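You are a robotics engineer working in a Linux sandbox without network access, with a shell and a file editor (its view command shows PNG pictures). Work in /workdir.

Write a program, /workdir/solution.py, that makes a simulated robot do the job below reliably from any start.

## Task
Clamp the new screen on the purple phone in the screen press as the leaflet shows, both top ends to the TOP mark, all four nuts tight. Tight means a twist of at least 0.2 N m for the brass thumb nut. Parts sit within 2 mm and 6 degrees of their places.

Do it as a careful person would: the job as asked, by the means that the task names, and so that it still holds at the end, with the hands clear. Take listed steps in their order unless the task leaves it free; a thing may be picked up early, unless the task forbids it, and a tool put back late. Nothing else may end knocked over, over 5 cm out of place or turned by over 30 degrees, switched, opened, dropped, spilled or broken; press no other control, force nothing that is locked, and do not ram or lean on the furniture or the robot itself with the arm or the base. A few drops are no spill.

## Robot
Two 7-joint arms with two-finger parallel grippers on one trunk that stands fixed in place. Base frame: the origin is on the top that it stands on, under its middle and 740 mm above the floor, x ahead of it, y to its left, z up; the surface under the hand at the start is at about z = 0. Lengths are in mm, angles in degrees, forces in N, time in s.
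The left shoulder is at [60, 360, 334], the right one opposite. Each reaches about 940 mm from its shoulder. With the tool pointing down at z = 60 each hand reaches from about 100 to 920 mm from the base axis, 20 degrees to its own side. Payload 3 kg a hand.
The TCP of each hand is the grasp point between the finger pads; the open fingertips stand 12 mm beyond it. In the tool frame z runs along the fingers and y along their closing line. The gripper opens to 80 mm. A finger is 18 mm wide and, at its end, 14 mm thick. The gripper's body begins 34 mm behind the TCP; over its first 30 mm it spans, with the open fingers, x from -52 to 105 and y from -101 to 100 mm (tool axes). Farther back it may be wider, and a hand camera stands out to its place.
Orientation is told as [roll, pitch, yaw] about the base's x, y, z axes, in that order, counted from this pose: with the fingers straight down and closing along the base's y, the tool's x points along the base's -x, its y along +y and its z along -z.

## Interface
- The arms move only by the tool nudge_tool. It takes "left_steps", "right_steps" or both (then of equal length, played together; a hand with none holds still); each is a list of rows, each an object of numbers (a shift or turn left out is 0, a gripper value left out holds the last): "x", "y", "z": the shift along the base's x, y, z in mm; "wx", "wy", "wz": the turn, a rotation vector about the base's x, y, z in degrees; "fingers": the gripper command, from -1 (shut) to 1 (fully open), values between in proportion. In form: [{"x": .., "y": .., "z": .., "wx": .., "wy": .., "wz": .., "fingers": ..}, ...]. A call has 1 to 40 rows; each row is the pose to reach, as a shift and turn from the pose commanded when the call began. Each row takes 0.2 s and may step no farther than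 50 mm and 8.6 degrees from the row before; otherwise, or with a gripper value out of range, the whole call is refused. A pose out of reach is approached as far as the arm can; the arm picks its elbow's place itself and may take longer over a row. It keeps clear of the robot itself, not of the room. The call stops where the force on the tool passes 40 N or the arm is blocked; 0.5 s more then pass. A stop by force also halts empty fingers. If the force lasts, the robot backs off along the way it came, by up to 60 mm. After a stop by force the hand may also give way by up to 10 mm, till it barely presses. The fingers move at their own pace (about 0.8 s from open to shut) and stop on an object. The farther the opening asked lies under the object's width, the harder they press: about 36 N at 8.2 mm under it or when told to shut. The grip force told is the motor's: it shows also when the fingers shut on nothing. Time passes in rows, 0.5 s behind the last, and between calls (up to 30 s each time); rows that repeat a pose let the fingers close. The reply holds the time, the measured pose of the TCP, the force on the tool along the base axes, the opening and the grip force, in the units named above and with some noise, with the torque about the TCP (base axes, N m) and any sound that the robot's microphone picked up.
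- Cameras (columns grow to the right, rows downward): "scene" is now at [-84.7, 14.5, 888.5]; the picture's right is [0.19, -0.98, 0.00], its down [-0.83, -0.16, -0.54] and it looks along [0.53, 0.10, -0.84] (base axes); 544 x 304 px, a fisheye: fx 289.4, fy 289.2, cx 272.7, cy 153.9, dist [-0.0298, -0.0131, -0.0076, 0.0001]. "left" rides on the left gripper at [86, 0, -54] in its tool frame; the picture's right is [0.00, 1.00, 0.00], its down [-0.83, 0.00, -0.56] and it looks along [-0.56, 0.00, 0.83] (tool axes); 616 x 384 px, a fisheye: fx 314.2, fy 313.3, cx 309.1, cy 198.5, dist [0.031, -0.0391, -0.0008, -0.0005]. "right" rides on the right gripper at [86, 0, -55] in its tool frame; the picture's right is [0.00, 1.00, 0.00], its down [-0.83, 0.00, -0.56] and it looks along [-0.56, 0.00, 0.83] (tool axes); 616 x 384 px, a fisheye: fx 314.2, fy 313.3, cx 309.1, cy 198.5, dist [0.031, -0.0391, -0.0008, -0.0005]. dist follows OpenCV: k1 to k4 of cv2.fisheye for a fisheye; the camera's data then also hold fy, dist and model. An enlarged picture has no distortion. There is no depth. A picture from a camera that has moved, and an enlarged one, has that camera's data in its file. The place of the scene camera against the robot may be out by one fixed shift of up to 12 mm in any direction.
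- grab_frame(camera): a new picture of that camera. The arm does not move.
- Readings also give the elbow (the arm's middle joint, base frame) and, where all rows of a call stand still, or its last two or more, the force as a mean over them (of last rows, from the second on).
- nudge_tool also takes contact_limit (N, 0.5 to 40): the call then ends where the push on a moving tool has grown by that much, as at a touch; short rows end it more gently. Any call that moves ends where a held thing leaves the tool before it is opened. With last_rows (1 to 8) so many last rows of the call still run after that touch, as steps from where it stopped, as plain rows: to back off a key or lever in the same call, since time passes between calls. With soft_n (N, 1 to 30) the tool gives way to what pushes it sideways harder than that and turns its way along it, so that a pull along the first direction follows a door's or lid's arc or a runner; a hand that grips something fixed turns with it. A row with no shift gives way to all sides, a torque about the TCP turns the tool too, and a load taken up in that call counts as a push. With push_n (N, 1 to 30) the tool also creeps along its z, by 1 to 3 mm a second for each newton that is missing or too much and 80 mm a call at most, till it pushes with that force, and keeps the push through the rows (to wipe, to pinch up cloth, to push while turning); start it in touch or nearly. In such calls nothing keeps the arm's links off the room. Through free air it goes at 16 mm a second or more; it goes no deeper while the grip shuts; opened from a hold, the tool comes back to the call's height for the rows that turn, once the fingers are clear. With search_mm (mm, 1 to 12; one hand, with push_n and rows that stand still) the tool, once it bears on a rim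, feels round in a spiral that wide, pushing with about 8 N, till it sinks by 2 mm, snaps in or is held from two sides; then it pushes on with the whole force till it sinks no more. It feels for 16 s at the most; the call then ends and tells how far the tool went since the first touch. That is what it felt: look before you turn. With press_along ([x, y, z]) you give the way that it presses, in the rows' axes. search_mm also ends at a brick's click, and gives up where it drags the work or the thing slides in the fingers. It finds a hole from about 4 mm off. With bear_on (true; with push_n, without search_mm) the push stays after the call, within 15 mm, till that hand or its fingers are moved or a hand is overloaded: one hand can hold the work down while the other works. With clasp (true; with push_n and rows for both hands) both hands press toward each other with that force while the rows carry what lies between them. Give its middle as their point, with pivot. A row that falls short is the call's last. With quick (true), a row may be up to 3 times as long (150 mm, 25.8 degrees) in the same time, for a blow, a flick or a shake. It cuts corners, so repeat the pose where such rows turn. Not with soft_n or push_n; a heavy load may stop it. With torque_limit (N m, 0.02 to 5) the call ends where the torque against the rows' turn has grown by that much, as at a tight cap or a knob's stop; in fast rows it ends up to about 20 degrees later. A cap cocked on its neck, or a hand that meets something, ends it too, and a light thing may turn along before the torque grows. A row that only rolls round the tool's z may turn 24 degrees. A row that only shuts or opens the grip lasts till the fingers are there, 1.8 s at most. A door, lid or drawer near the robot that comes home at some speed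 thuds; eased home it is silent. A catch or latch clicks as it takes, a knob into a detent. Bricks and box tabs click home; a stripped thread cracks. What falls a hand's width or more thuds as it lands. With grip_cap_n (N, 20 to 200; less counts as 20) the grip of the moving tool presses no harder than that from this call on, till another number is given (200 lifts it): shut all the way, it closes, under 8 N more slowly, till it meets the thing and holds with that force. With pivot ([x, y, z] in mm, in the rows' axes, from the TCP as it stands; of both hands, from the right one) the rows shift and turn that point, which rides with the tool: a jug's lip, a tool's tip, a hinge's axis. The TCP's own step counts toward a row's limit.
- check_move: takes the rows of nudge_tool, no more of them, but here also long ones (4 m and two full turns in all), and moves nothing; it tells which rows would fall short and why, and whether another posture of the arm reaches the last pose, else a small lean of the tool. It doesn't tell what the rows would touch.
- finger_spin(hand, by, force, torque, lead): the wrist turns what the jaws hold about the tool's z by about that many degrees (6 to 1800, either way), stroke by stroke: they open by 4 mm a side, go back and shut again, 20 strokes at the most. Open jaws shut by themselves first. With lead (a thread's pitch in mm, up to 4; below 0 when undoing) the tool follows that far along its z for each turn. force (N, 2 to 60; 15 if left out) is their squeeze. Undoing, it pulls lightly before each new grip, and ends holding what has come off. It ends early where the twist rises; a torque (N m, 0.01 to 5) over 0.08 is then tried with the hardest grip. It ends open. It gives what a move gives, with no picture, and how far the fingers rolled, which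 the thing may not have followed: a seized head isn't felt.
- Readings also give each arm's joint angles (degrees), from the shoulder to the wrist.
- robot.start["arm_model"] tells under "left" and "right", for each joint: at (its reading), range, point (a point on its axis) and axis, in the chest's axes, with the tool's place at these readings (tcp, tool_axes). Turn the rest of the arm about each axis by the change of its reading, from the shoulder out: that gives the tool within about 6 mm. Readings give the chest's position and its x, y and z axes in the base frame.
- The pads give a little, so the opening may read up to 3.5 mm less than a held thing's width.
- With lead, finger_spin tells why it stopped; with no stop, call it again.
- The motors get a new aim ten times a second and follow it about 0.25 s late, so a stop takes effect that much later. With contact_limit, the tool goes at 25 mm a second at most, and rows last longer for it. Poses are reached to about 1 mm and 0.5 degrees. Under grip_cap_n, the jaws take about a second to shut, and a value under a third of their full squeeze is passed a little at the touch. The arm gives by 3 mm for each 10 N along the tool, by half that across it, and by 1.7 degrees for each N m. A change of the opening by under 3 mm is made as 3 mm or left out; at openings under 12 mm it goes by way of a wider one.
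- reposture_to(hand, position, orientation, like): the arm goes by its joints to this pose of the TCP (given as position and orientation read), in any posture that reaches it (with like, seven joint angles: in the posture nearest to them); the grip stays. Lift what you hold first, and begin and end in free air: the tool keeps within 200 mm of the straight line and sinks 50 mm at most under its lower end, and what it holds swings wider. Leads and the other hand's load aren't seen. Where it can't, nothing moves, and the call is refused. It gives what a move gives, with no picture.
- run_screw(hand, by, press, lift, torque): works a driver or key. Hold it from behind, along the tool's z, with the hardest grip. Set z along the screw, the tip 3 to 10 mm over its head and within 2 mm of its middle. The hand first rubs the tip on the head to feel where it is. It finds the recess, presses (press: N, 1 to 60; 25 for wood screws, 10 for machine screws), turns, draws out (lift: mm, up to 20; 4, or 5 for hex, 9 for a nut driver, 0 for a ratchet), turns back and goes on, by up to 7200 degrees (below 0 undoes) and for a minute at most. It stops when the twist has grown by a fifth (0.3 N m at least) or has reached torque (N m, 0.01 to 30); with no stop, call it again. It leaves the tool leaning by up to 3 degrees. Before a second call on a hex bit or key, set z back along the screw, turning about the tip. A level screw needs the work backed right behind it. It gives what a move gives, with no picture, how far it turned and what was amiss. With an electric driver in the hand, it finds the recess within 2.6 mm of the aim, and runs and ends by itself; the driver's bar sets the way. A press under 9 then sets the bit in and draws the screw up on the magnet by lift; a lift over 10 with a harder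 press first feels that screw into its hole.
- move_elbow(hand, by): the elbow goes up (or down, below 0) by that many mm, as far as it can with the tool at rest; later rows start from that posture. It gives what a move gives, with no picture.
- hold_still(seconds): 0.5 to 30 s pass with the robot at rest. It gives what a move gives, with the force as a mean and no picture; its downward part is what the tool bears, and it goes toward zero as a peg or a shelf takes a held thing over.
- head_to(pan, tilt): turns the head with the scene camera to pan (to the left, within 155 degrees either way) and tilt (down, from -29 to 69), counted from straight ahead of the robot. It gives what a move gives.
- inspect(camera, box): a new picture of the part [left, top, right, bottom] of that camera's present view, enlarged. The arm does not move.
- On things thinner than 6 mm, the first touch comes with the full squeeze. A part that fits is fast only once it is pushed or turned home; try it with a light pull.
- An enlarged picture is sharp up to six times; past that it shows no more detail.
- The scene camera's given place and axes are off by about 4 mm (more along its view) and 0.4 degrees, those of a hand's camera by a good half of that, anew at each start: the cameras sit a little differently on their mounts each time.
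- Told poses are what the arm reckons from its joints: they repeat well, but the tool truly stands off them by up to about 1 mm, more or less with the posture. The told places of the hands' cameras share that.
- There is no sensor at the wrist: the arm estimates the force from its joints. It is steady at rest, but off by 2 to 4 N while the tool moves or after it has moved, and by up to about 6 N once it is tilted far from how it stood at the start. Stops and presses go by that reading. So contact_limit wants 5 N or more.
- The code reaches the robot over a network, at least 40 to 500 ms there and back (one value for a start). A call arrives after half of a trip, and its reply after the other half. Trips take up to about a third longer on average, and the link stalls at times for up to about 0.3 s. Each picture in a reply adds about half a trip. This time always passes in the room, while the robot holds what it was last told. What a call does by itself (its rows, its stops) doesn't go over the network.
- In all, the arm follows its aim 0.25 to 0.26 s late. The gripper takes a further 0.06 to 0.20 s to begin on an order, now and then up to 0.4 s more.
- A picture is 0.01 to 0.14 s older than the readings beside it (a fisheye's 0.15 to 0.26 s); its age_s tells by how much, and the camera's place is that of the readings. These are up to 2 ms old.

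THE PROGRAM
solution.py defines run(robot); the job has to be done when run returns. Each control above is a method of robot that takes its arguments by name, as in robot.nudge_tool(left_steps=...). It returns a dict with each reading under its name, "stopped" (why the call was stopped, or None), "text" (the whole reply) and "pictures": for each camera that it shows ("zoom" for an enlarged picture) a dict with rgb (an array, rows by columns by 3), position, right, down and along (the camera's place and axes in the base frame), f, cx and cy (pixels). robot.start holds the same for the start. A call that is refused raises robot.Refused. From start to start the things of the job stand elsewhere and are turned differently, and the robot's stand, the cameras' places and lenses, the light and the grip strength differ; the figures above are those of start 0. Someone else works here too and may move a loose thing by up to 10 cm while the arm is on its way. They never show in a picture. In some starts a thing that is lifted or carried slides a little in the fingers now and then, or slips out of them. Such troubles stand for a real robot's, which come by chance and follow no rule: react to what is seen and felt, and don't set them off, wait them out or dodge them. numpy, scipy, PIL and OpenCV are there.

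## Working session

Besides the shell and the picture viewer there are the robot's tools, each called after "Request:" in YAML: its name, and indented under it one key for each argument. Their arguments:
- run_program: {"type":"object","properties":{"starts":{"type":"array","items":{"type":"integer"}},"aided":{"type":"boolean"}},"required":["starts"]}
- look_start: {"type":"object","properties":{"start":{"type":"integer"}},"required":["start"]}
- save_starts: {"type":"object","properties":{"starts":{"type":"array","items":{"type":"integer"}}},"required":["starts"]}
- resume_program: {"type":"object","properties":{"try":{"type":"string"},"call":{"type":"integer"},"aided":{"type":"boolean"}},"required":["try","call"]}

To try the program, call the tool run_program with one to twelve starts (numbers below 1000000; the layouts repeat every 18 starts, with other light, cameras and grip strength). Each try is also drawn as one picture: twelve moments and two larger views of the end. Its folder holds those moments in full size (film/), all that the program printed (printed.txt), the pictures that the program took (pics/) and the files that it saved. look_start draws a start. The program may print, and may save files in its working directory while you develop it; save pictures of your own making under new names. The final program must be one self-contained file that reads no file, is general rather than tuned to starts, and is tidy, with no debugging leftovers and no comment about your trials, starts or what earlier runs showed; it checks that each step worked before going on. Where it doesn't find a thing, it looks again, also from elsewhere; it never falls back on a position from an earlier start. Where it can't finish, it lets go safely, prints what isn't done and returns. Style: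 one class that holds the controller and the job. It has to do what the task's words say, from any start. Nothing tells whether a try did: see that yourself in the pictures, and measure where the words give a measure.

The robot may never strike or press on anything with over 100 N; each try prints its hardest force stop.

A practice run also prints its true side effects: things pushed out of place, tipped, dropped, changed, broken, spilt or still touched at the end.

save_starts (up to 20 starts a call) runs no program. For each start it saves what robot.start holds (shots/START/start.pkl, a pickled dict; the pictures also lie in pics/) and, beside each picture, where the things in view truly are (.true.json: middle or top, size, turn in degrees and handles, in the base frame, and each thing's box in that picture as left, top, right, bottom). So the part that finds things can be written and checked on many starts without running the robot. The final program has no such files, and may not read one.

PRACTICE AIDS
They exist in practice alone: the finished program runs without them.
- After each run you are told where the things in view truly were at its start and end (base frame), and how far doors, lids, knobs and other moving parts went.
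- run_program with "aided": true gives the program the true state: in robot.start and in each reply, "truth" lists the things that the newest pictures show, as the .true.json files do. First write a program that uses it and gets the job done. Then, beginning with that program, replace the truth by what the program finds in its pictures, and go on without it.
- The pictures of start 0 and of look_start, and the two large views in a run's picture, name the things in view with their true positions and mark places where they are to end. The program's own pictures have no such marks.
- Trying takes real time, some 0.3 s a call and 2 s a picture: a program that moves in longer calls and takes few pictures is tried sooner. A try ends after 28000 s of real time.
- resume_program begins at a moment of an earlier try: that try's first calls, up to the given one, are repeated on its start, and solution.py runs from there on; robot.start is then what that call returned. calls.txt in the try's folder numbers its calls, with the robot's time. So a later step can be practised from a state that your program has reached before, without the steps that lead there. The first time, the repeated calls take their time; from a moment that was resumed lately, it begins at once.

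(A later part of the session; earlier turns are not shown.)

```bash
cd /workdir && sed -n 1,380p job.py
```

```text
from vis import *
# ------------------------------------------------------------------------------------ hands and arms

HANDS = {'left': 1, 'right': -1}
DOWN = turn(y=180)
TIP = 12.3  # the fingertips stand this far beyond the TCP


def tool_pose(place, yaw=0., pitch=0., roll=0.):
    return shift(*place) @ turn(z=yaw) @ turn(y=pitch) @ turn(x=roll) @ DOWN


def raised(pose, by):
    return moved(pose, UP * by)


def raised_solid(solid, by):
    return raised(solid[0], by), *solid[1:]


def backed(pose, by):
    return pose @ shift(z=-by)


def grip_width(kind, grasp):
    return SIZE[kind][2 if abs(grasp[2, 1]) > 0.7 else 1]


def yaw_and_lean(pose):
    lean = unit(np.cross(-UP, pose[:3, 2])) * angle(-UP, pose[:3, 2])
    return heading(-(turn(*-lean) @ pose)[:3, 0]), lean


def grid(xs, ys, zs, radius):
    return np.array(list(itertools.product(xs, ys, zs, [radius])), float)


@functools.cache
def hand_balls(opening):
    """The hand as small balls (x, y, z, radius) in the tool frame."""
    balls = [grid(np.linspace(-9, 9, 5), side * (opening / 2 + np.linspace(0, np.interp(z, (-22, -6), (26, 14)), 4)), [z], 2 * (z < -6))
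             for side in (-1, 1) for z in (TIP, 7, 2, -3, -9, -15, -22, -29)]
    balls += [grid(np.linspace(-20, 20, 5), np.linspace(-96, 96, 21), [-39], 5),
              grid((-22, 22), np.linspace(-92, 92, 11), (-60, -90), 10),
              grid((-47, -36), (-11, 0, 11), (-45, -60, -75), 5)]
    balls += [grid([x], (-14, 0, 14), [z], 6) for x, z in ((92, -53), (98, -60), (104, -68), (92, -75), (80, -60), (60, -75))]
    balls += [grid([x * np.cos(a)], [x * np.sin(a)], [z], 25) for a in np.arange(12) * np.pi / 6
              for x, z in ((65, -125), (30, -170), (45, -215), (30, -260))]
    return np.concatenate(balls)


def part_balls(kind, pose):
    length, width, height, _ = SIZE[kind]
    radius = min(height / 2, 5)
    balls = grid(*[np.linspace(radius - s / 2, s / 2 - radius, int(s / 8) + 2) for s in (length, width, height)], radius)
    return np.c_[apply(pose, balls[:, :3]), balls[:, 3]]


def finger_solids(pose, opening):
    return [box((-9, 9), side * (opening / 2 + np.array([0.5, out])), zs, 0, pose)
            for side in (-1, 1) for out, zs in ((14, (-6, TIP)), (24, (-34, -6)))]


def clearance(poses, balls, solids):
    """The least gap between the balls, at any of the poses, and the solids."""
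    points = np.concatenate([apply(pose, balls[:, :3]) for pose in poses])
    radii, gap = np.tile(balls[:, 3], len(poses)), 15.
    for solid in solids:
        near = (np.abs(points - place_of(solid[0])) < extent(solid) + 40).all(1)
        if near.any():
            gap = min(gap, (distance(solid, points[near]) - radii[near]).min())
    return gap


def crowding(gap):
    """What a narrow gap adds to the cost of a plan."""
    return np.interp(gap, (0, 1.4, 3, 8), (4, 1, 0.3, 0)) if gap > 0.4 else np.inf


def overhang(kind, grasp, pose):
    """How far the fingertips reach below a part that they hold in a pose."""
    return height_span(kind, pose)[0] - min(apply(pose @ grasp, (x, 0, TIP))[2] for x in (-9, 9))


# ------------------------------------------------------------------------------------------- the job

# The steps of the leaflet: each part, and the seat of its middle in the press's frame.
STEPS = ([('phone', shift(z=4)), ('screen', shift(z=9)), ('pad', shift(z=15))]
         + [('sleeve', shift(x, y, PLATE_TOP + 11)) for x, y in STUDS]
         + [('bar', shift(x, 0, PLATE_TOP + 27) @ turn(z=90)) for x in (38, -38)]
         + [('washer', shift(x, y, PLATE_TOP + 33.5)) for x, y in STUDS]
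         + [('nut', shift(x, y, PLATE_TOP + 42.5)) for x, y in STUDS])
# How high over a part's underside the fingertips may end, the best first.
TIP_HEIGHT = {'phone': (1.5,), 'screen': (-0.8, 0.5), 'pad': (2, 5, 7.5), 'sleeve': (11, 15), 'bar': (2, 5, 7.5),
              'washer': (-1, 0.8), 'nut': (3, 7, 10.5)}
# The pitches of the tool, and its places along the part, with which a part can be put in its seat.
DIRECT_GRASPS = {'phone': ((0, 12, -12), (0, 12, -12, 21, -21)), 'screen': ((0,), (0, 12, -12, 21, -21)),
                 'pad': ((0, 15, -15, 30), (0, 20, -20)), 'sleeve': ((0, 15, -15, 30), (0,)), 'nut': ((0,), (0,)),
                 'bar': ((0, 15, -15, 30, -30), (0, 20, -20, 38, -38)), 'washer': ((0, 12, -12, 18, -18, 25, -25), (0,))}
PARKED = {'left': tool_pose((370, 365, 630)), 'right': tool_pose((370, -360, 660))}
THIN = ('screen', 'washer')  # where these lie on a bare top, the fingertips feel down to it
NUT_GRIP = 8.5  # the height of the TCP over the middle of a nut that it turns
JAW_GAP = 3.5  # between each open finger and the part
TABLE_TOP = box((-300, 900), (-900, 900), (-200, 0))
TABLE = (290, 0), (350, 560)  # the middle and the half sizes of the area that is searched
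SPOTS = [np.array([x, y, 10]) for y in (-420, -250, -80, 80, 250, 420) for x in (200, 410)]  # where the hands search
TRAVEL_FLOOR = 34  # no loose part stands higher
TRIES = 12


class ScreenClamping:
    """Steers the two arms and does the job. A step that fails raises RuntimeError and is tried again."""

    def __init__(self, robot):
        self.robot, self.reading = robot, dict(robot.start)
        self.lens = {name: make_camera(picture) for name, picture in robot.start['pictures'].items()}
        self.aim = {hand: self.tool(hand) for hand in HANDS}  # the commanded poses, from which rows are counted
        self.mount = {hand: inverse(self.tool(hand)) @ self.lens[hand].pose for hand in HANDS}
        self.shoulder = {hand: np.add(robot.start['chest position'], robot.start['arm_model'][hand]['point'][1])
                         for hand in HANDS}
        self.mount_error = {hand: np.eye(4) for hand in HANDS}
        self.scene_error = np.eye(4)
        self.press = self.mat = self.leaflet = None  # the mat's frame is that of the press as first seen
        self.press_seen_by = {}
        self.parts, self.ribs = [], []
        self.laid_out = {}  # where a kind of part has lain on its ribs
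        self.dragged = []  # the ways in which the part that is wanted has been drawn so far
        self.snags = []  # where the fingertips have met something that is not known otherwise
        self.barred = {hand: [] for hand in HANDS}  # poses that the arm has turned out not to reach
        self.hand = None  # the hand at work; the other one is parked
        self.held = self.grasp = None  # the part in it, and the tool's pose in that part's frame
        self.press_lost = False
        self.misses = 0  # how often in a row a close look has not found its part
        self.unsure = False  # whether a part may have come to lie in its seat unseen

    # -------------------------------------------------------------------------------------- controls

    def call(self, control, **arguments):
        reply = getattr(self.robot, control)(**arguments)
        self.reading.update(reply)
        return reply

    def tool(self, hand=None):
        hand = hand or self.hand
        roll, pitch, yaw = self.reading[hand + '_orientation']
        return tool_pose(self.reading[hand + '_position'], yaw, pitch, roll)

    def opening(self):
        return self.reading[self.hand + '_grip_width']

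    def rows(self, poses, **extra):
        start, rotation, rows = self.aim[self.hand], np.zeros(3), []
        for pose in poses:
            short = rotation_between(start, pose)
            rotation = min((short, short - 360 * unit(short)), key=lambda way: np.linalg.norm(way - rotation))
            step = map(float, (*place_of(pose) - place_of(start), *rotation))
            rows.append(dict(zip(('x', 'y', 'z', 'wx', 'wy', 'wz'), step), **extra))
        return {self.hand + '_steps': rows}

    def follow(self, poses, opening=None, **options):
        """Moves the tool through the poses; returns why it was stopped, if it was."""
        fingers = {} if opening is None else {'fingers': min(opening / 40 - 1, 1.)}
        stopped = self.call('nudge_tool', **self.rows(poses, **fingers), **options)['stopped']
        way = [self.aim[self.hand], *poses]
        self.aim[self.hand] = self.tool() if stopped else poses[-1]
        if stopped and "row's line" in stopped:
            line_of_rows = [moved(a, share * (b - a)[:3, 3]) for a, b in zip(way, poses) for share in np.linspace(0, 1, 20)]
            self.aim[self.hand] = min(line_of_rows, key=lambda pose: np.linalg.norm((pose - self.tool())[:3, 3]))
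        return stopped

    def set_fingers(self, opening, **options):
        self.follow([self.aim[self.hand]], opening, **options)

    def zoom(self, name, place, radius):
        """An enlarged picture round a place."""
        lens = self.lens[name] if name == 'scene' else posed(self.lens[name], self.tool(name) @ self.mount[name])
        size = np.array(lens.image.shape[1::-1])
        half = min(radius * lens.focus[0] / np.linalg.norm(place - place_of(lens.pose)), size[1] / 2)
        middle = np.clip(project(lens, place), half, size - half)
        camera = make_camera(self.call('inspect', camera=name, box=[int(v) for v in (*middle - half, *middle + half)])['pictures']['zoom'])
        return posed(camera, self.scene_error @ camera.pose if name == 'scene' else camera.pose @ self.mount_error[name])

    # ---------------------------------------------------------------------------- the room, as known

    def floor_at(self, place):
        return MAT_TOP if distance(mat_solid(self.mat), np.r_[place[:2], 1.5]) < 0 else 0

    def underside(self, part):
        return max(height_span(part.kind, part.pose)[0], self.floor_at(place_of(part.pose)))

    def things(self, without=None):
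        """The solids that stand on the table, apart from the robot."""
        solids = [] if self.leaflet is None else [leaflet_solid(self.leaflet)]
        if self.press is not None:
            solids += press_solids(self.press)
        return solids + [part_solid(part.kind, part.pose) for part in self.parts if part is not without and part is not self.held]

    def obstacles(self, without=None):
        solids = self.things(without) + self.ribs + self.snags + ROBOT_FEET + ROBOT_UPRIGHTS + [TABLE_TOP]
        return solids if self.mat is None else solids + [mat_solid(self.mat), *peg_solids(self.mat)]

    def seated_solids(self, but_colour=None):
        return [part_solid(part.kind, part.pose) for part in self.parts if part.seated and COLOUR[part.kind] != but_colour]

    def supports(self, kind):
        """The solids that a part may have come to lie on."""
        others = [part_solid(part.kind, part.pose) for part in self.parts if part.seated or part.kind != kind and part.pose[2, 2] > 0.99]
        return press_solids(self.press) + others + self.ribs + [mat_solid(self.mat), *peg_solids(self.mat)]

    def at_press(self, part, within):
        return distance(press_solids(self.press)[0], place_of(part.pose) * (1, 1, 0)) < within

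    def floors(self, kind, near, place):
        """The heights on which a part at a place may rest; from afar its ribs cannot be told from the mat."""
        heights = {RIB_TOP} if kind in RIBS else set()
        if near or not heights:
            heights.add(self.floor_at(place))
        for solid in press_solids(self.press)[:1] + self.seated_solids():
            if distance(solid, np.r_[place[:2], solid[0][2, 3]]) < 20:
                heights.add(round(top_of(solid), 1))
        return sorted(heights)

    # --------------------------------------------------------------------------------------- motion

    def arm_bearing(self, hand, pose):
        """The direction in which the arm points, and the yaw of the tool counted on from the middle of the wrist's range."""
        bearing = heading(apply(pose, (0, 0, -207)) - self.shoulder[hand])
        middle = bearing - 45 * HANDS[hand]
        return bearing, middle, wrap(yaw_and_lean(pose)[0] - middle)

    def arm_shape(self, hand, pose):
        """With the elbow up: how far the wrist is from the shoulder, and how far the upper arm leans forward."""
        outward = np.cross(np.cross(pose[:3, 2], turn(z=self.arm_bearing(hand, pose)[0])[:3, 0]), pose[:3, 2])
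        wrist = apply(pose, (0, 0, -207)) - 88 * unit(outward) - self.shoulder[hand]
        span = np.clip(np.linalg.norm(wrist), 70, 719)
        return span, angle(wrist, UP) - np.degrees(np.arccos(np.clip((span ** 2 - 47600) / (653 * span), -1, 1))) - 14.6

    def strain(self, hand, pose, turning=False):
        """How near its limits the arm is in a pose: 0 at ease, 1 and over beyond them."""
        (bearing, _, twist), (span, lean) = self.arm_bearing(hand, pose), self.arm_shape(hand, pose)
        beside = np.linalg.norm((apply(pose, (0, 0, -250)) - self.shoulder[hand] * (1, -1, 1))[:2])  # from the other shoulder
        fold = 30 if turning else 60 if hand == 'left' else 110  # a tightly folded arm does not turn a nut on the spot
        strains = [(abs(twist) - 100) / 55, (span - 640) / 76, (300 - span) / fold, (235 - beside) / 60]
        if hand == 'left':  # its elbow swings out toward the wall where the upper arm leans back
            strains.append(316 * np.sin(np.radians(lean)) * np.sin(np.radians(bearing)) / 45)
        return max(0, *strains)

    def between(self, start, goal, step=40, twist=8):
        """The poses on the straight way, turning as the wrist's range allows."""
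        ends = [np.r_[place_of(pose), sum(self.arm_bearing(self.hand, pose)[1:]), yaw_and_lean(pose)[1]] for pose in (start, goal)]
        way = ends[1] - ends[0]
        count = int(max(np.linalg.norm(way[:3]) / step, np.hypot(way[3], np.linalg.norm(way[4:]) * 1.1) / twist)) + 1
        return [shift(*p[:3]) @ turn(*p[4:]) @ turn(z=p[3]) @ DOWN for p in np.linspace(*ends, count + 1)[1:]]

    def in_reach(self, poses):
        """Asks the robot whether the arm can follow the poses."""
        picked = [poses[i] for i in np.unique(np.linspace(0, len(poses) - 1, 40).round().astype(int))]
        return self.hand + ' hand would fall short' not in self.robot.check_move(**self.rows(picked))

    def routes(self, goal):
        """Ways to the goal that keep clear of everything known, the simplest first."""
        start, solids = self.aim[self.hand], self.obstacles() + [raised_solid(TABLE_TOP, TRAVEL_FLOOR)]
        balls = np.concatenate([hand_balls(round(self.opening())),
                                part_balls(self.held.kind, inverse(self.grasp)) if self.held else hand_balls(80)])
        hub = np.array([390, -40 * HANDS[self.hand], 160])
        stops = [start, raised(start, max(130 - start[2, 3], 1)), moved(start, hub - place_of(start)),
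                 moved(goal, hub - place_of(goal)), raised(goal, max(130 - goal[2, 3], 1)), goal]
        margin = min(8, *[clearance([pose], balls, solids) - 1 for pose in (start, goal)])
        limit = max(1, self.strain(self.hand, start) + 0.05)

        @functools.cache
        def leg(i, j):
            poses = self.between(stops[i], stops[j], 15, 6)
            return max(self.strain(self.hand, pose) for pose in poses) < limit and clearance(poses, balls, solids) >= margin

        for count in range(5):
            for vias in itertools.combinations(range(1, 5), count):
                legs = list(zip((0, *vias), (*vias, 5)))
                if all(leg(*ends) for ends in legs):
                    yield [pose for i, j in legs for pose in self.between(stops[i], stops[j])]

    def raise_elbow(self):
        """With the tool at rest, brings the elbow into the upright plane through the shoulder and the wrist."""
        pose, side, bend = self.aim[self.hand], HANDS[self.hand], self.reading[self.hand + '_joint angles'][3]
        (bearing, _, twist), (_, lean) = self.arm_bearing(self.hand, pose), self.arm_shape(self.hand, pose)
        posture = np.array([-side * bearing, lean, 0, bend, 0, 180 - bend - lean, side * twist - 45])
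        orientation = Rotation.from_matrix((pose @ DOWN)[:3, :3]).as_euler('xyz', degrees=True)
        with contextlib.suppress(self.robot.Refused):
            if self.call('reposture_to', hand=self.hand, position=place_of(pose).tolist(),
                         orientation=orientation.tolist(), like=posture.tolist())['stopped']:
                raise RuntimeError('the %s elbow does not come up' % self.hand)

    def swivel(self):
        return abs(self.reading[self.hand + '_joint angles'][2])

    def mind_elbow(self):
        """Keeps the elbow from swinging far out or in; returns how many rows may be played before the next look at it."""
        pose, swivel = self.aim[self.hand], self.swivel()
        strict = pose[2, 3] > 250 or self.hand == 'left' and self.reading['left_elbow'][1] > 395
        if swivel > (10 if strict else 30) and pose[2, 3] > 80 + 0.7 * swivel and clearance([pose], hand_balls(80), self.obstacles()) > 14:
            self.raise_elbow()
        return int(np.clip((425 - self.reading['left_elbow'][1]) / 18, 4, 20)) if self.hand == 'left' else 20

    def play(self, poses, opening=None):
        left = list(poses)
        while left:
            count = self.mind_elbow() if len(poses) > 4 else 20
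            stopped = self.follow(left[:count] + left[-1:] * 2 * (count >= len(left)), opening)
            del left[:count]
            if stopped:
                raise RuntimeError('a move was ' + stopped)
        lag = place_of(self.tool()) - place_of(poses[-1])
        if np.linalg.norm(lag) > 6:
            raise RuntimeError('the arm fell short')
        if len(poses) > 3:  # after a longer free move the tool stands close to its aim, so the record of that is set right
            self.aim[self.hand] = moved(poses[-1], 0.4 * lag, 0.4 * rotation_between(poses[-1], self.tool()))

    def try_travel(self, goal, opening=None, then=()):
        """Goes to the goal and on through further poses, if there is a way; returns whether there was."""
        if self.swivel() > 45 and not self.held and self.aim[self.hand][2, 3] > 90:
            self.glide(raised(self.aim[self.hand], max(85 + 0.7 * self.swivel() - self.aim[self.hand][2, 3], 1)))
            self.mind_elbow()
        for poses in itertools.islice(self.routes(goal), 4):
            if self.in_reach([*poses, *then]):
                self.play([*poses, *then], opening)
                return True
        return False

    def travel(self, goal, opening=None, then=()):
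        if not self.try_travel(goal, opening, then):
            raise RuntimeError('there is no free way for the %s hand' % self.hand)

    def glide(self, goal, step=20):
        self.play(self.between(self.aim[self.hand], goal, step))

    def feel_down(self, goal, step=2., force=8):
        """Goes slowly to the goal, unless something is touched; returns the height that is left."""
        poses = self.between(self.aim[self.hand], goal, step)
        for first in range(0, len(poses), 40):
            if self.follow(poses[first:first + 40], contact_limit=force):
                break
        return self.tool()[2, 3] - goal[2, 3]

    def gate(self):
        """The pose through which the hand leaves and enters its parking place."""
        return tool_pose((460, self.shoulder[self.hand][1], 270))

    def park(self):
        if self.hand:
            self.travel(self.gate())
            self.glide(PARKED[self.hand], 45)
            self.mind_elbow()
            self.hand = None

    def use(self, hand):
        if hand != self.hand:
            self.park()
            self.hand = hand
            self.glide(self.gate(), 45)

    # --------------------------------------------------------------------------------------- seeing

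    def overview(self, pan):
        """Pictures of the whole table from the head."""
        self.park()
        self.call('head_to', pan=pan, tilt=66)
        self.lens['scene'] = make_camera(self.call('grab_frame', camera='scene')['pictures']['scene'])
        return [self.zoom('scene', np.array([290, y, 0]), 275) for y in (0, 260, -260)]

    def get_bearings(self):
        """Finds the press, the leaflet and the parts."""
        for self.hand in sorted(HANDS, key=lambda hand: -abs(self.tool(hand)[1, 3])):
            self.park()
        for pan in (0, 15, -15):
            cameras = self.overview(pan)
            found = [hit for camera in cameras for hit in detect(camera, 'press', *TABLE)]
            leaflet, score = locate(self.lens['scene'], 'leaflet', [shift(500) @ turn(z=yaw) for yaw in range(-12, 13, 3)],
                                    220, (20, 20, 1, .5, .5, 5))
            if found and score > SEEN:
                break
```

```bash
cd /workdir && sed -n 380,730p job.py
```

```text
                break
        else:
            raise RuntimeError('the press or the leaflet is not to be seen')
        seen = levelled(max(found, key=lambda hit: hit[1])[0])
        self.leaflet, self.press = leaflet, seen
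        self.calibrate('right')
        self.press = self.mat = self.press_seen_by['right']
        self.scene_error = self.press @ inverse(seen @ turn(z=180 * (self.press[:3, 0] @ seen[:3, 0] < 0)))
        cameras = [posed(camera, self.scene_error @ camera.pose) for camera in cameras]
        leaflet = moved(self.scene_error @ leaflet, -UP * self.scene_error[2, 3])
        self.leaflet = fit(cameras, 'leaflet', leaflet, 8, (20, 20, .5, .3, .3, 5))[0]
        for camera in cameras:
            self.take_stock(camera, *TABLE)
        return True

    def calibrate(self, hand):
        """Looks at the press from three sides, to measure it and how the hand's camera really sits."""
        self.use(hand)
        cameras, presses = [], []
        above = tool_pose(place_of(self.press) + (0, 0, 125))
        middle = self.arm_bearing(hand, above)[1]
        for twists in ((-85, -60, -40), (0, 15, -15), (85, 60, 40)):
            if not any(self.try_travel(moved(above, rotation=UP * (middle + twist)), 80) for twist in twists):
                continue
            camera = self.zoom(hand, place_of(self.press), 115)
            guesses = [shift(*self.press[:2, 3], BED_TOP + z) @ turn(z=heading(self.press[:3, 0]) + yaw)
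                       for z in (-5, 0, 5) for yaw in (-2, 0, 2)]
            press, score = locate(camera, 'press', guesses, 25, (10, 10, 10, 2, 2, 3), self.seated_solids())
            if score > SEEN:
                cameras.append(camera)
                presses.append(press)
        if len(cameras) < 2:
            raise RuntimeError('the %s hand does not see the press' % hand)
        error, press = hand_eye(cameras, presses, self.seated_solids())
        if not self.press_seen_by:
            press = press @ max((np.eye(4), turn(z=180)), key=lambda way: sum(map(lettering, cameras, presses @ way)))
        self.mount_error[hand], self.press_seen_by[hand] = error, press

    def use_calibrated(self, hand):
        if hand not in self.press_seen_by:
            self.calibrate(hand)
        self.use(hand)

    def occluders(self, near):
        fingers = finger_solids(self.tool(), self.opening()) if near else []
        return [leaflet_solid(self.leaflet), *ROBOT_FEET, *press_solids(self.press)[1:], *self.seated_solids(), *fingers]

    def take_stock(self, camera, centre, half):
        """Brings the list of loose parts up to date from a picture; returns those that it shows."""
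        near = place_of(camera.pose)[2] < 500
        occluders = self.occluders(near)
        for kind in ('phone', 'screen', 'pad', 'bar', 'nut', 'sleeve', 'washer'):
            if not self.wanted(kind):
                continue
            floors = functools.partial(self.floors, kind, near)
            bed = [box((-59, 59), (-26, 26), (-1, 0), 0, self.press)] * (kind in ('screen', 'washer'))
            hits = detect(camera, kind, centre, half, floors, occluders + bed, self.seated_solids(COLOUR[kind]) * int(near))
            for part in self.loose(kind) if near else ():
                place = place_of(part.pose)
                if in_view(camera, place, occluders):
                    part.score *= 0.7
                    if all(np.linalg.norm(place - place_of(pose)) > 4 or score < SURE for pose, score in hits):
                        hits.append(locate(camera, kind, [part.pose], 10, NEAR, occluders))
                        hits.append(find_part(camera, kind, place, 10, heading(part.pose[:3, 0]) + YAWS, floors(place), occluders))
            for pose, score in sorted(hits, key=lambda hit: hit[1]):
                if score > (SURE if near else SEEN):
                    self.note(kind, pose, score, camera)
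            occluders += [part_solid(kind, part.pose) for part in self.loose(kind) if kind not in ROUND or part.camera is camera]
        return [part for part in self.parts if part.camera is camera]

    def note(self, kind, pose, score, camera):
        """Enters a sighting in the list of parts, which keeps the surest of each kind."""
        near = place_of(camera.pose)[2] < 500
        pose, floors = in_order(camera, kind, pose, near), self.floors(kind, near, place_of(pose))
        pose = at_rest(camera, kind, pose, floors, self.supports(kind)) if near else on_floor(camera, kind, pose, floors, 25)
        twins = [part for part in self.parts if part.kind == kind and np.linalg.norm((part.pose - pose)[:2, 3]) < 13]
        if any(twin.seated or twin.score > score and not near for twin in twins):
            return
        for twin in twins:
            self.forget(twin)
        self.parts.append(SimpleNamespace(kind=kind, pose=pose, score=score + 0.1 * near, seated=False, camera=camera))
        for part in sorted(self.loose(kind), key=lambda part: -part.score)[self.wanted(kind):]:
            self.forget(part)
        if near and kind in RIBS and abs(height_span(kind, pose)[0] - RIB_TOP) < 0.1:
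            (places, x, y), foot = RIBS[kind], moved(self.mat, (*(pose - self.mat)[:2, 3], -BED_TOP))
            self.laid_out[kind] = pose
            ribs = [box((along - x, along + x), (-y, y), (0, RIB_TOP), 0, foot) for along in places]
            self.ribs = [old for old in self.ribs if all(np.linalg.norm((old[0] - new[0])[:2, 3]) > 15 for new in ribs)] + ribs

    def wanted(self, kind):
        return sum(step[0] == kind for step in STEPS) - sum(part.kind == kind and part.seated for part in self.parts)

    def loose(self, kind):
        return [part for part in self.parts if part.kind == kind and not part.seated and part is not self.held]

    def forget(self, part):
        self.parts = [other for other in self.parts if other is not part]

    def viewpoints(self, hand, place, height, like=None):
        """Poses from which a hand's camera looks at a place, the easiest and clearest first."""
        found, spots = [], place + circle(8, 2, 6)[:, 0]
        around = [solid for solid in self.things() if 1 < distance(solid, place) < 90]
        for yaw, (pitch, roll) in itertools.product(range(0, 360, 15), ((0, 0), (20, 0), (-20, 0), (0, 20), (0, -20), (40, 0))):
            pose = tool_pose(place, yaw, pitch, roll) @ shift(z=-height)
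            strain = self.strain(hand, pose)
            if strain < 1:
                away = 0 if like is None else np.linalg.norm(rotation_between(like, pose)) / 90
                blocked = hidden(spots, place_of(pose @ self.mount[hand]), around).mean()
                found.append((strain ** 2 + away + np.hypot(pitch, roll) / 30 + 4 * blocked, pose))
        balls, solids = hand_balls(80), self.obstacles()
        return (pose for _, pose in sorted(found, key=lambda item: item[0]) if clearance([pose], balls, solids) > 8)

    def look_at(self, place, height, radius, like=None):
        """A picture of a place by the hand at work."""
        for pose in itertools.islice(self.viewpoints(self.hand, place, height, like), 0, 24, 3):
            if self.try_travel(pose, 80):
                return self.zoom(self.hand, place, radius)
        raise RuntimeError('the %s hand finds no place to look from' % self.hand)

    def examine(self, part, like):
        """Looks closely at a loose part and its neighbours; returns the part as it lies now."""
        place, (height, radius) = place_of(part.pose), (95, 60) if part.kind in ROUND else (120, 90)
        camera = self.look_at(place, height, radius, moved(like, rotation=UP * 100 * self.misses))
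        for other in sorted(self.take_stock(camera, place, 1.3 * radius), key=lambda other: np.linalg.norm(place_of(other.pose) - place)):
            if other.kind == part.kind and np.linalg.norm(place_of(other.pose) - place) < 25:
                self.misses = 0
                return other
        self.misses += 1
        self.forget(part)
        self.look_around(place)
        raise RuntimeError('the %s is not where it was' % part.kind)

    def look_around(self, place):
        self.take_stock(self.look_at(place, 190, 150, self.tool()), place, 190)

    def easier_hand(self, place, turning=False):
        return min(HANDS, key=lambda hand: min(self.strain(hand, tool_pose(place, yaw), turning) for yaw in range(0, 360, 45))
                   + 0.3 * (hand != self.hand))

    def search(self, kind):
        """Looks for a kind of part from the head, and then from the hands, spot by spot."""
        for part in self.parts:
            part.score *= 0.8
        for pan in (0, -25, 25):
            for camera in self.overview(pan):
                self.take_stock(camera, *TABLE)
            if self.loose(kind):
                return
        self.use_calibrated(self.easier_hand(place_of(self.press) + 100 * UP))
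        self.look_for(kind, place_of(self.press), np.arange(0, 180, 6))
        for place in SPOTS:
            if not self.loose(kind):
                self.use_calibrated(self.easier_hand(place + 100 * UP))
                with contextlib.suppress(RuntimeError):
                    self.look_around(place)
        if not self.loose(kind):
            raise RuntimeError('no %s is to be found' % kind)

    # ------------------------------------------------------------------------------------- planning

    def room_for(self, kind, grasp, pose, solids):
        """The least gap that the hand has at a part, coming in open, shutting on it or lifting it."""
        tool, width = pose @ grasp, grip_width(kind, grasp)
        poses = [tool, raised(tool, 15), raised(tool, 40)] + [backed(tool, by) for by in (15, 40) if tool[2, 2] > -0.99]
        pads = grid(np.linspace(-9, 9, 5), (2 - width / 2, width / 2 - 2), [TIP], -0.5)
        return min(clearance(poses, hand_balls(width + 2 * JAW_GAP), solids), clearance([tool], pads, solids))

    def is_barred(self, hand, pose):
        marks = (0, 0, -250), (0, 100, -50)
        return any(np.abs(apply(pose, marks) - apply(other, marks)).max() < 12 for other in self.barred[hand])

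    def plans(self, part, options, direct=False, hands=HANDS):
        """The options (cost, grasp, where the part may be put) that a hand has room and reach for, the cheapest first."""
        solids, queue, order = self.obstacles(part), [], itertools.count()

        def offer(cost, check, *choice):
            if cost < np.inf:
                heapq.heappush(queue, (cost, next(order), check, choice))

        def effort(hand, pose, lift, turning=False):
            strain = max(self.strain(hand, pose, turning), self.strain(hand, raised(pose, lift)))
            return strain ** 2 if strain < 1 else np.inf

        def check_pick(cost, hand, grasp, targets):
            if self.held or not self.is_barred(hand, part.pose @ grasp):
                gap = 15 if self.held else self.room_for(part.kind, grasp, part.pose, solids)
                offer(cost + crowding(gap), choose_targets, hand, grasp, targets)

        def choose_targets(cost, hand, grasp, targets):
            for target in targets:
                twist = angle(target[:3, :3] @ grasp[:3, 0], part.pose[:3, :3] @ grasp[:3, 0])
                offer(cost + effort(hand, target @ grasp, 70, direct and part.kind == 'nut') + twist / 2000, check_put, hand, grasp, target)

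        def check_put(cost, hand, grasp, target):
            gap = self.room_for(part.kind, grasp, raised(target, max(overhang(part.kind, grasp, target) + 0.5, 1.5)), solids)
            offer(cost + crowding(gap), None, hand, grasp, target)

        for hand, (cost, grasp, targets) in itertools.product(hands, options):
            change = 0.4 * (hand != self.hand) + 0.4 * (hand not in self.press_seen_by)
            offer(cost + change + (0 if self.held else effort(hand, part.pose @ grasp, 45)), check_pick, hand, grasp, targets)
        while queue:
            cost, _, check, choice = heapq.heappop(queue)
            if check:
                check(cost, *choice)
                continue
            hand, grasp, target = choice
            if not self.is_barred(hand, target @ grasp) and (self.held or not self.is_barred(hand, part.pose @ grasp)):
                yield SimpleNamespace(cost=cost, part=part, hand=hand, grasp=grasp, target=target, direct=direct)

    def grasps(self, kind, pitches, offsets, on_edge=False):
        """(cost, grasp) for the ways to take a part from its upper side."""
        height = SIZE[kind][1 if on_edge else 2]
        tips = (height - 7,) if on_edge else TIP_HEIGHT[kind]
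        for (rank, tip), yaw, pitch, along in itertools.product(
                enumerate(tips), range(0, 360, 15 if kind in ROUND else 180), pitches, offsets):
            corner = 0 if kind == 'washer' else 9 * np.sin(np.radians(abs(pitch)))  # a washer touches the pads' middle only
            z = tip - height / 2 + TIP * np.cos(np.radians(pitch)) + corner
            yield 0.8 * rank + abs(pitch) / 15 + abs(along) / 30, tool_pose((along, 0, z), yaw, pitch)

    def side_grasps(self, part):
        """(cost, grasp) for the ways to take a round part that does not stand upright, with the jaws level."""
        pose, floor = part.pose, self.underside(part)
        for spin, pitch, tip in itertools.product(range(0, 360, 30 if pose[2, 2] < -0.98 else 180), range(-50, 51, 4), (1.2, 3.5)):
            tool = tool_pose(place_of(pose), heading(pose[:3, 1]) - 90 + spin, pitch)
            depth = (floor + tip + 9 * abs(tool[2, 0]) - pose[2, 3]) / -tool[2, 2] + TIP
            if depth < TIP - 2:
                yield abs(pitch) / 60 + 2 * (tip > 2), inverse(pose) @ backed(tool, max(depth, 3))

    def direct_plans(self, part, seat):
        """Plans by which the part goes straight to its seat."""
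        kind, grasps = part.kind, []
        step = 30 if kind in ROUND else 360 if kind in MARKINGS else 180
        targets = [self.press @ seat @ turn(z=yaw) for yaw in range(0, 360, step)]
        if part.pose[2, 2] > 0.7:
            grasps = self.grasps(kind, *DIRECT_GRASPS[kind])
        elif kind == 'nut':
            grasps = [(cost + 5 + 3 * grasp[2, 2], grasp) for cost, grasp in self.side_grasps(part) if grasp[2, 2] < -0.25]
        return self.plans(part, [(cost, grasp, targets) for cost, grasp in grasps], True)

    def free_places(self, part, lean):
        """Poses in which a part may be set down in the open, leaning so (a turn in its own frame)."""
        solids = self.things(part) + self.ribs + peg_solids(self.mat) + ROBOT_FEET
        spots = apply(self.mat, list(itertools.product(range(-300, 301, 15), range(-180, 166, 15), [6 - BED_TOP])))
        room = np.min([distance(solid, spots) for solid in solids], 0)
        merit = np.minimum(room, 55) - 0.08 * np.linalg.norm(spots - (380, 0, 0), axis=1)
        edge, poses, used = distance(mat_solid(self.mat @ shift(z=5)), spots * (1, 1, 0) + UP * 6.5), [], []
        merit[(room < SIZE[part.kind][1] / 2 + 10) | (edge > 0) & (edge < SIZE[part.kind][1] / 2 + 10)] = -np.inf
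        for spot in spots[np.argsort(-merit)[:np.isfinite(merit).sum()]]:
            if len(used) < 6 and all(np.linalg.norm(spot - other) > 70 for other in used):
                floor = self.floor_at(spot)
                for yaw in range(0, 360, 30):
                    pose = shift(*spot[:2], floor - height_span(part.kind, lean)[0]) @ turn(z=yaw) @ lean
                    balls = part_balls(part.kind, pose)
                    inside = distance(mat_solid(self.mat), balls[:, :3] * (1, 1, 0) + UP * 1.5) < 0
                    if (inside == (floor > 0)).all() and clearance([np.eye(4)], balls, solids) > 8:
                        poses.append(pose)
                        used += [spot] * (not used or used[-1] is not spot)
        return poses

    def resting_places(self, part):
        """Poses in which a part may be laid flat and taken up again; a phone or a screen goes back on its ribs."""
        kind, solids, home = part.kind, self.obstacles(part), self.laid_out.get(part.kind)
        plain = [grasp for cost, grasp in self.grasps(kind, (0,), (0,)) if cost < 1][::2]
        places = [home] if kind in MARKINGS and home is not None else []
        places = [home for home in places if clearance([home], part_balls(kind, np.eye(4)), self.things(part)) > 5]
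        return [pose for pose in places + self.free_places(part, np.eye(4))
                if any(self.room_for(kind, grasp, pose, solids) > 0.4 for grasp in plain)]

    def tilting_options(self, part, lean, spots, offsets=(0,)):
        """(cost, grasp, targets) for the ways to take a round part by its side and set it down at the spots."""
        for (cost, grasp), offset in itertools.product(self.side_grasps(part), offsets):
            grasp = shift(z=offset) @ grasp
            targets = [spot @ turn(z=(heading(grasp[:3, 1]) + 1) % 180 - 91) for spot in spots]
            if targets and self.room_for(part.kind, grasp, targets[0], [raised_solid(TABLE_TOP, -1.5)]) > 0:
                yield cost + lean / 10 + abs(offset) / 8, grasp, targets

    def round_options(self, part):
        """Ways to set down a round part that does not stand upright: nearer to upright, or else as it lies in a handier place."""
        kind, pose, solids = part.kind, part.pose, self.obstacles(part)
        tilt, floor = angle(pose[:3, 2], UP), self.underside(part)
        rests = [(90, 1)] if tilt > 130 else [(0, 1), (180, -1)] if kind == 'sleeve' else [(0, 1)]
        options = [option for (rest, way), lean in itertools.product(rests, (0, 5, 10, 15) if tilt > 130 else (0, 7, 14, 20))
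                   for option in self.tilting_options(part, lean, self.free_places(part, turn(y=rest + way * lean)))]
        righting = [grasp for _, grasp, _ in sorted(options, key=lambda option: option[0])[:8]]

        def handy(spot):
            return any(min(self.strain(hand, spot @ grasp) for hand in HANDS) < 0.7 and self.room_for(kind, grasp, spot, solids) > 3
                       for grasp in righting)

        spots = [spot for spot in self.free_places(part, turn(y=tilt)) if np.linalg.norm((spot - pose)[:2, 3]) > 30]
        spots = list(filter(handy, spots)) or spots
        options += [(cost + 5, *rest) for cost, *rest in self.tilting_options(part, 0, spots, (0, 4, -4) if kind == 'sleeve' else (0,))]
        if kind == 'sleeve':  # by its ends
            for way, pitch, aside in itertools.product((90, 270), (0, 15, -15, 30), (0, 4, -4)):
                tool = tool_pose((*pose[:2, 3], floor + 1.5 + TIP + 9 * abs(np.sin(np.radians(pitch)))), heading(pose[:3, 2]) + way, pitch)
                options.append((5 + abs(pitch) / 30 + abs(aside) / 8, inverse(pose) @ tool @ shift(x=aside), spots))
        return options

    def staging_plans(self, part):
        """Plans by which a part that lies badly is set down in the open, so that it comes to rest as it should."""
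        kind, pose, options = part.kind, part.pose, []
        offsets = (0,) if kind in ROUND else (0, 22, -22, 44, -44) + (58, -58) * (kind == 'bar')
        if kind in ROUND and pose[2, 2] < 0.9:
            options = self.round_options(part)
        elif kind in ('bar', 'pad') and pose[2, 2] < 0.7:
            side = turn(x=90 * np.sign(pose[2, 1]))
            for roll in (34, 31):
                targets = [target for way in (1, -1) for target in self.free_places(part, side @ turn(x=way * roll))]
                options += [(cost + 34 - roll, inverse(side) @ grasp, targets)
                            for cost, grasp in self.grasps(kind, (0, 15, -15, 30), offsets, True)]
        if pose[2, 2] > 0.7:
            targets = self.resting_places(part)
            options += [(cost, grasp, targets) for cost, grasp in self.grasps(kind, (0, 15, -15, 30, -30, 42, -42), offsets)]
        return self.plans(part, [(cost + 5, grasp, targets) for cost, grasp, targets in options])

    def plans_for(self, part, seat):
        yield from self.direct_plans(part, seat)
        yield from self.staging_plans(part)

    def feasible(self, plan):
        """Asks the robot whether the arm at work reaches the poses of a plan, and bars one that it does not."""
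        for pose in [plan.part.pose @ plan.grasp] * (not self.held) + [plan.target @ plan.grasp]:
            above = raised(pose, 70)
            ways = itertools.islice(self.routes(above), 2)
            if not any(self.in_reach(way + self.between(above, pose, 25)) for way in ways):
                self.barred[plan.hand].append(pose)
                return False
        return True

    # ------------------------------------------------------------------------------------- handling

    def sight_again(self, part):
        """Checks from just above a part that it still lies there, and measures it from both pictures."""
        kind, free = part.kind, 0.02 if part.kind in ROUND else 1.5
        camera = self.zoom(self.hand, place_of(part.pose), 0.6 * SIZE[kind][0] + 20)
        hiding = finger_solids(self.tool(), self.opening()) + self.things(part)
        pose, _ = fit([part.camera, camera], kind, part.pose, 3.5, (3, 3, 3, free, free, free), hiding)
        if fit([camera], kind, pose, 1.5, (1, 1, .3, .1, .1, .3), hiding)[1] < 0.45:
            raise RuntimeError('the %s has moved' % kind)
        part.pose = at_rest(part.camera, kind, pose, self.floors(kind, True, place_of(pose)), self.supports(kind))
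        return part.pose

    def pick(self, plan):
        part, pose = plan.part, plan.part.pose @ plan.grasp
        top = max(height_span(part.kind, part.pose)[1] + 6, TRAVEL_FLOOR) + TIP + 3 - pose[2, 3]
        self.travel(backed(pose, top / -pose[2, 2] + 8), grip_width(part.kind, plan.grasp) + 2 * JAW_GAP, [backed(pose, top)])
        pose = self.sight_again(part) @ plan.grasp
        overlap = height_span(part.kind, part.pose)[1] - apply(pose, (0, 0, TIP))[2]
        deeper = 1.5 * (part.kind in THIN and clearance([backed(pose, -1.5)], hand_balls(round(self.opening())), self.supports(part.kind)) < -0.3)
        if self.feel_down(backed(pose, -deeper), 2) - deeper > max(2, overlap - 8.5):
            self.snags += [box((-7, 7), side * (self.opening() / 2 + np.array([3, 12])), (TIP, TIP + 2), 0, self.tool()) for side in (-1, 1)]
```

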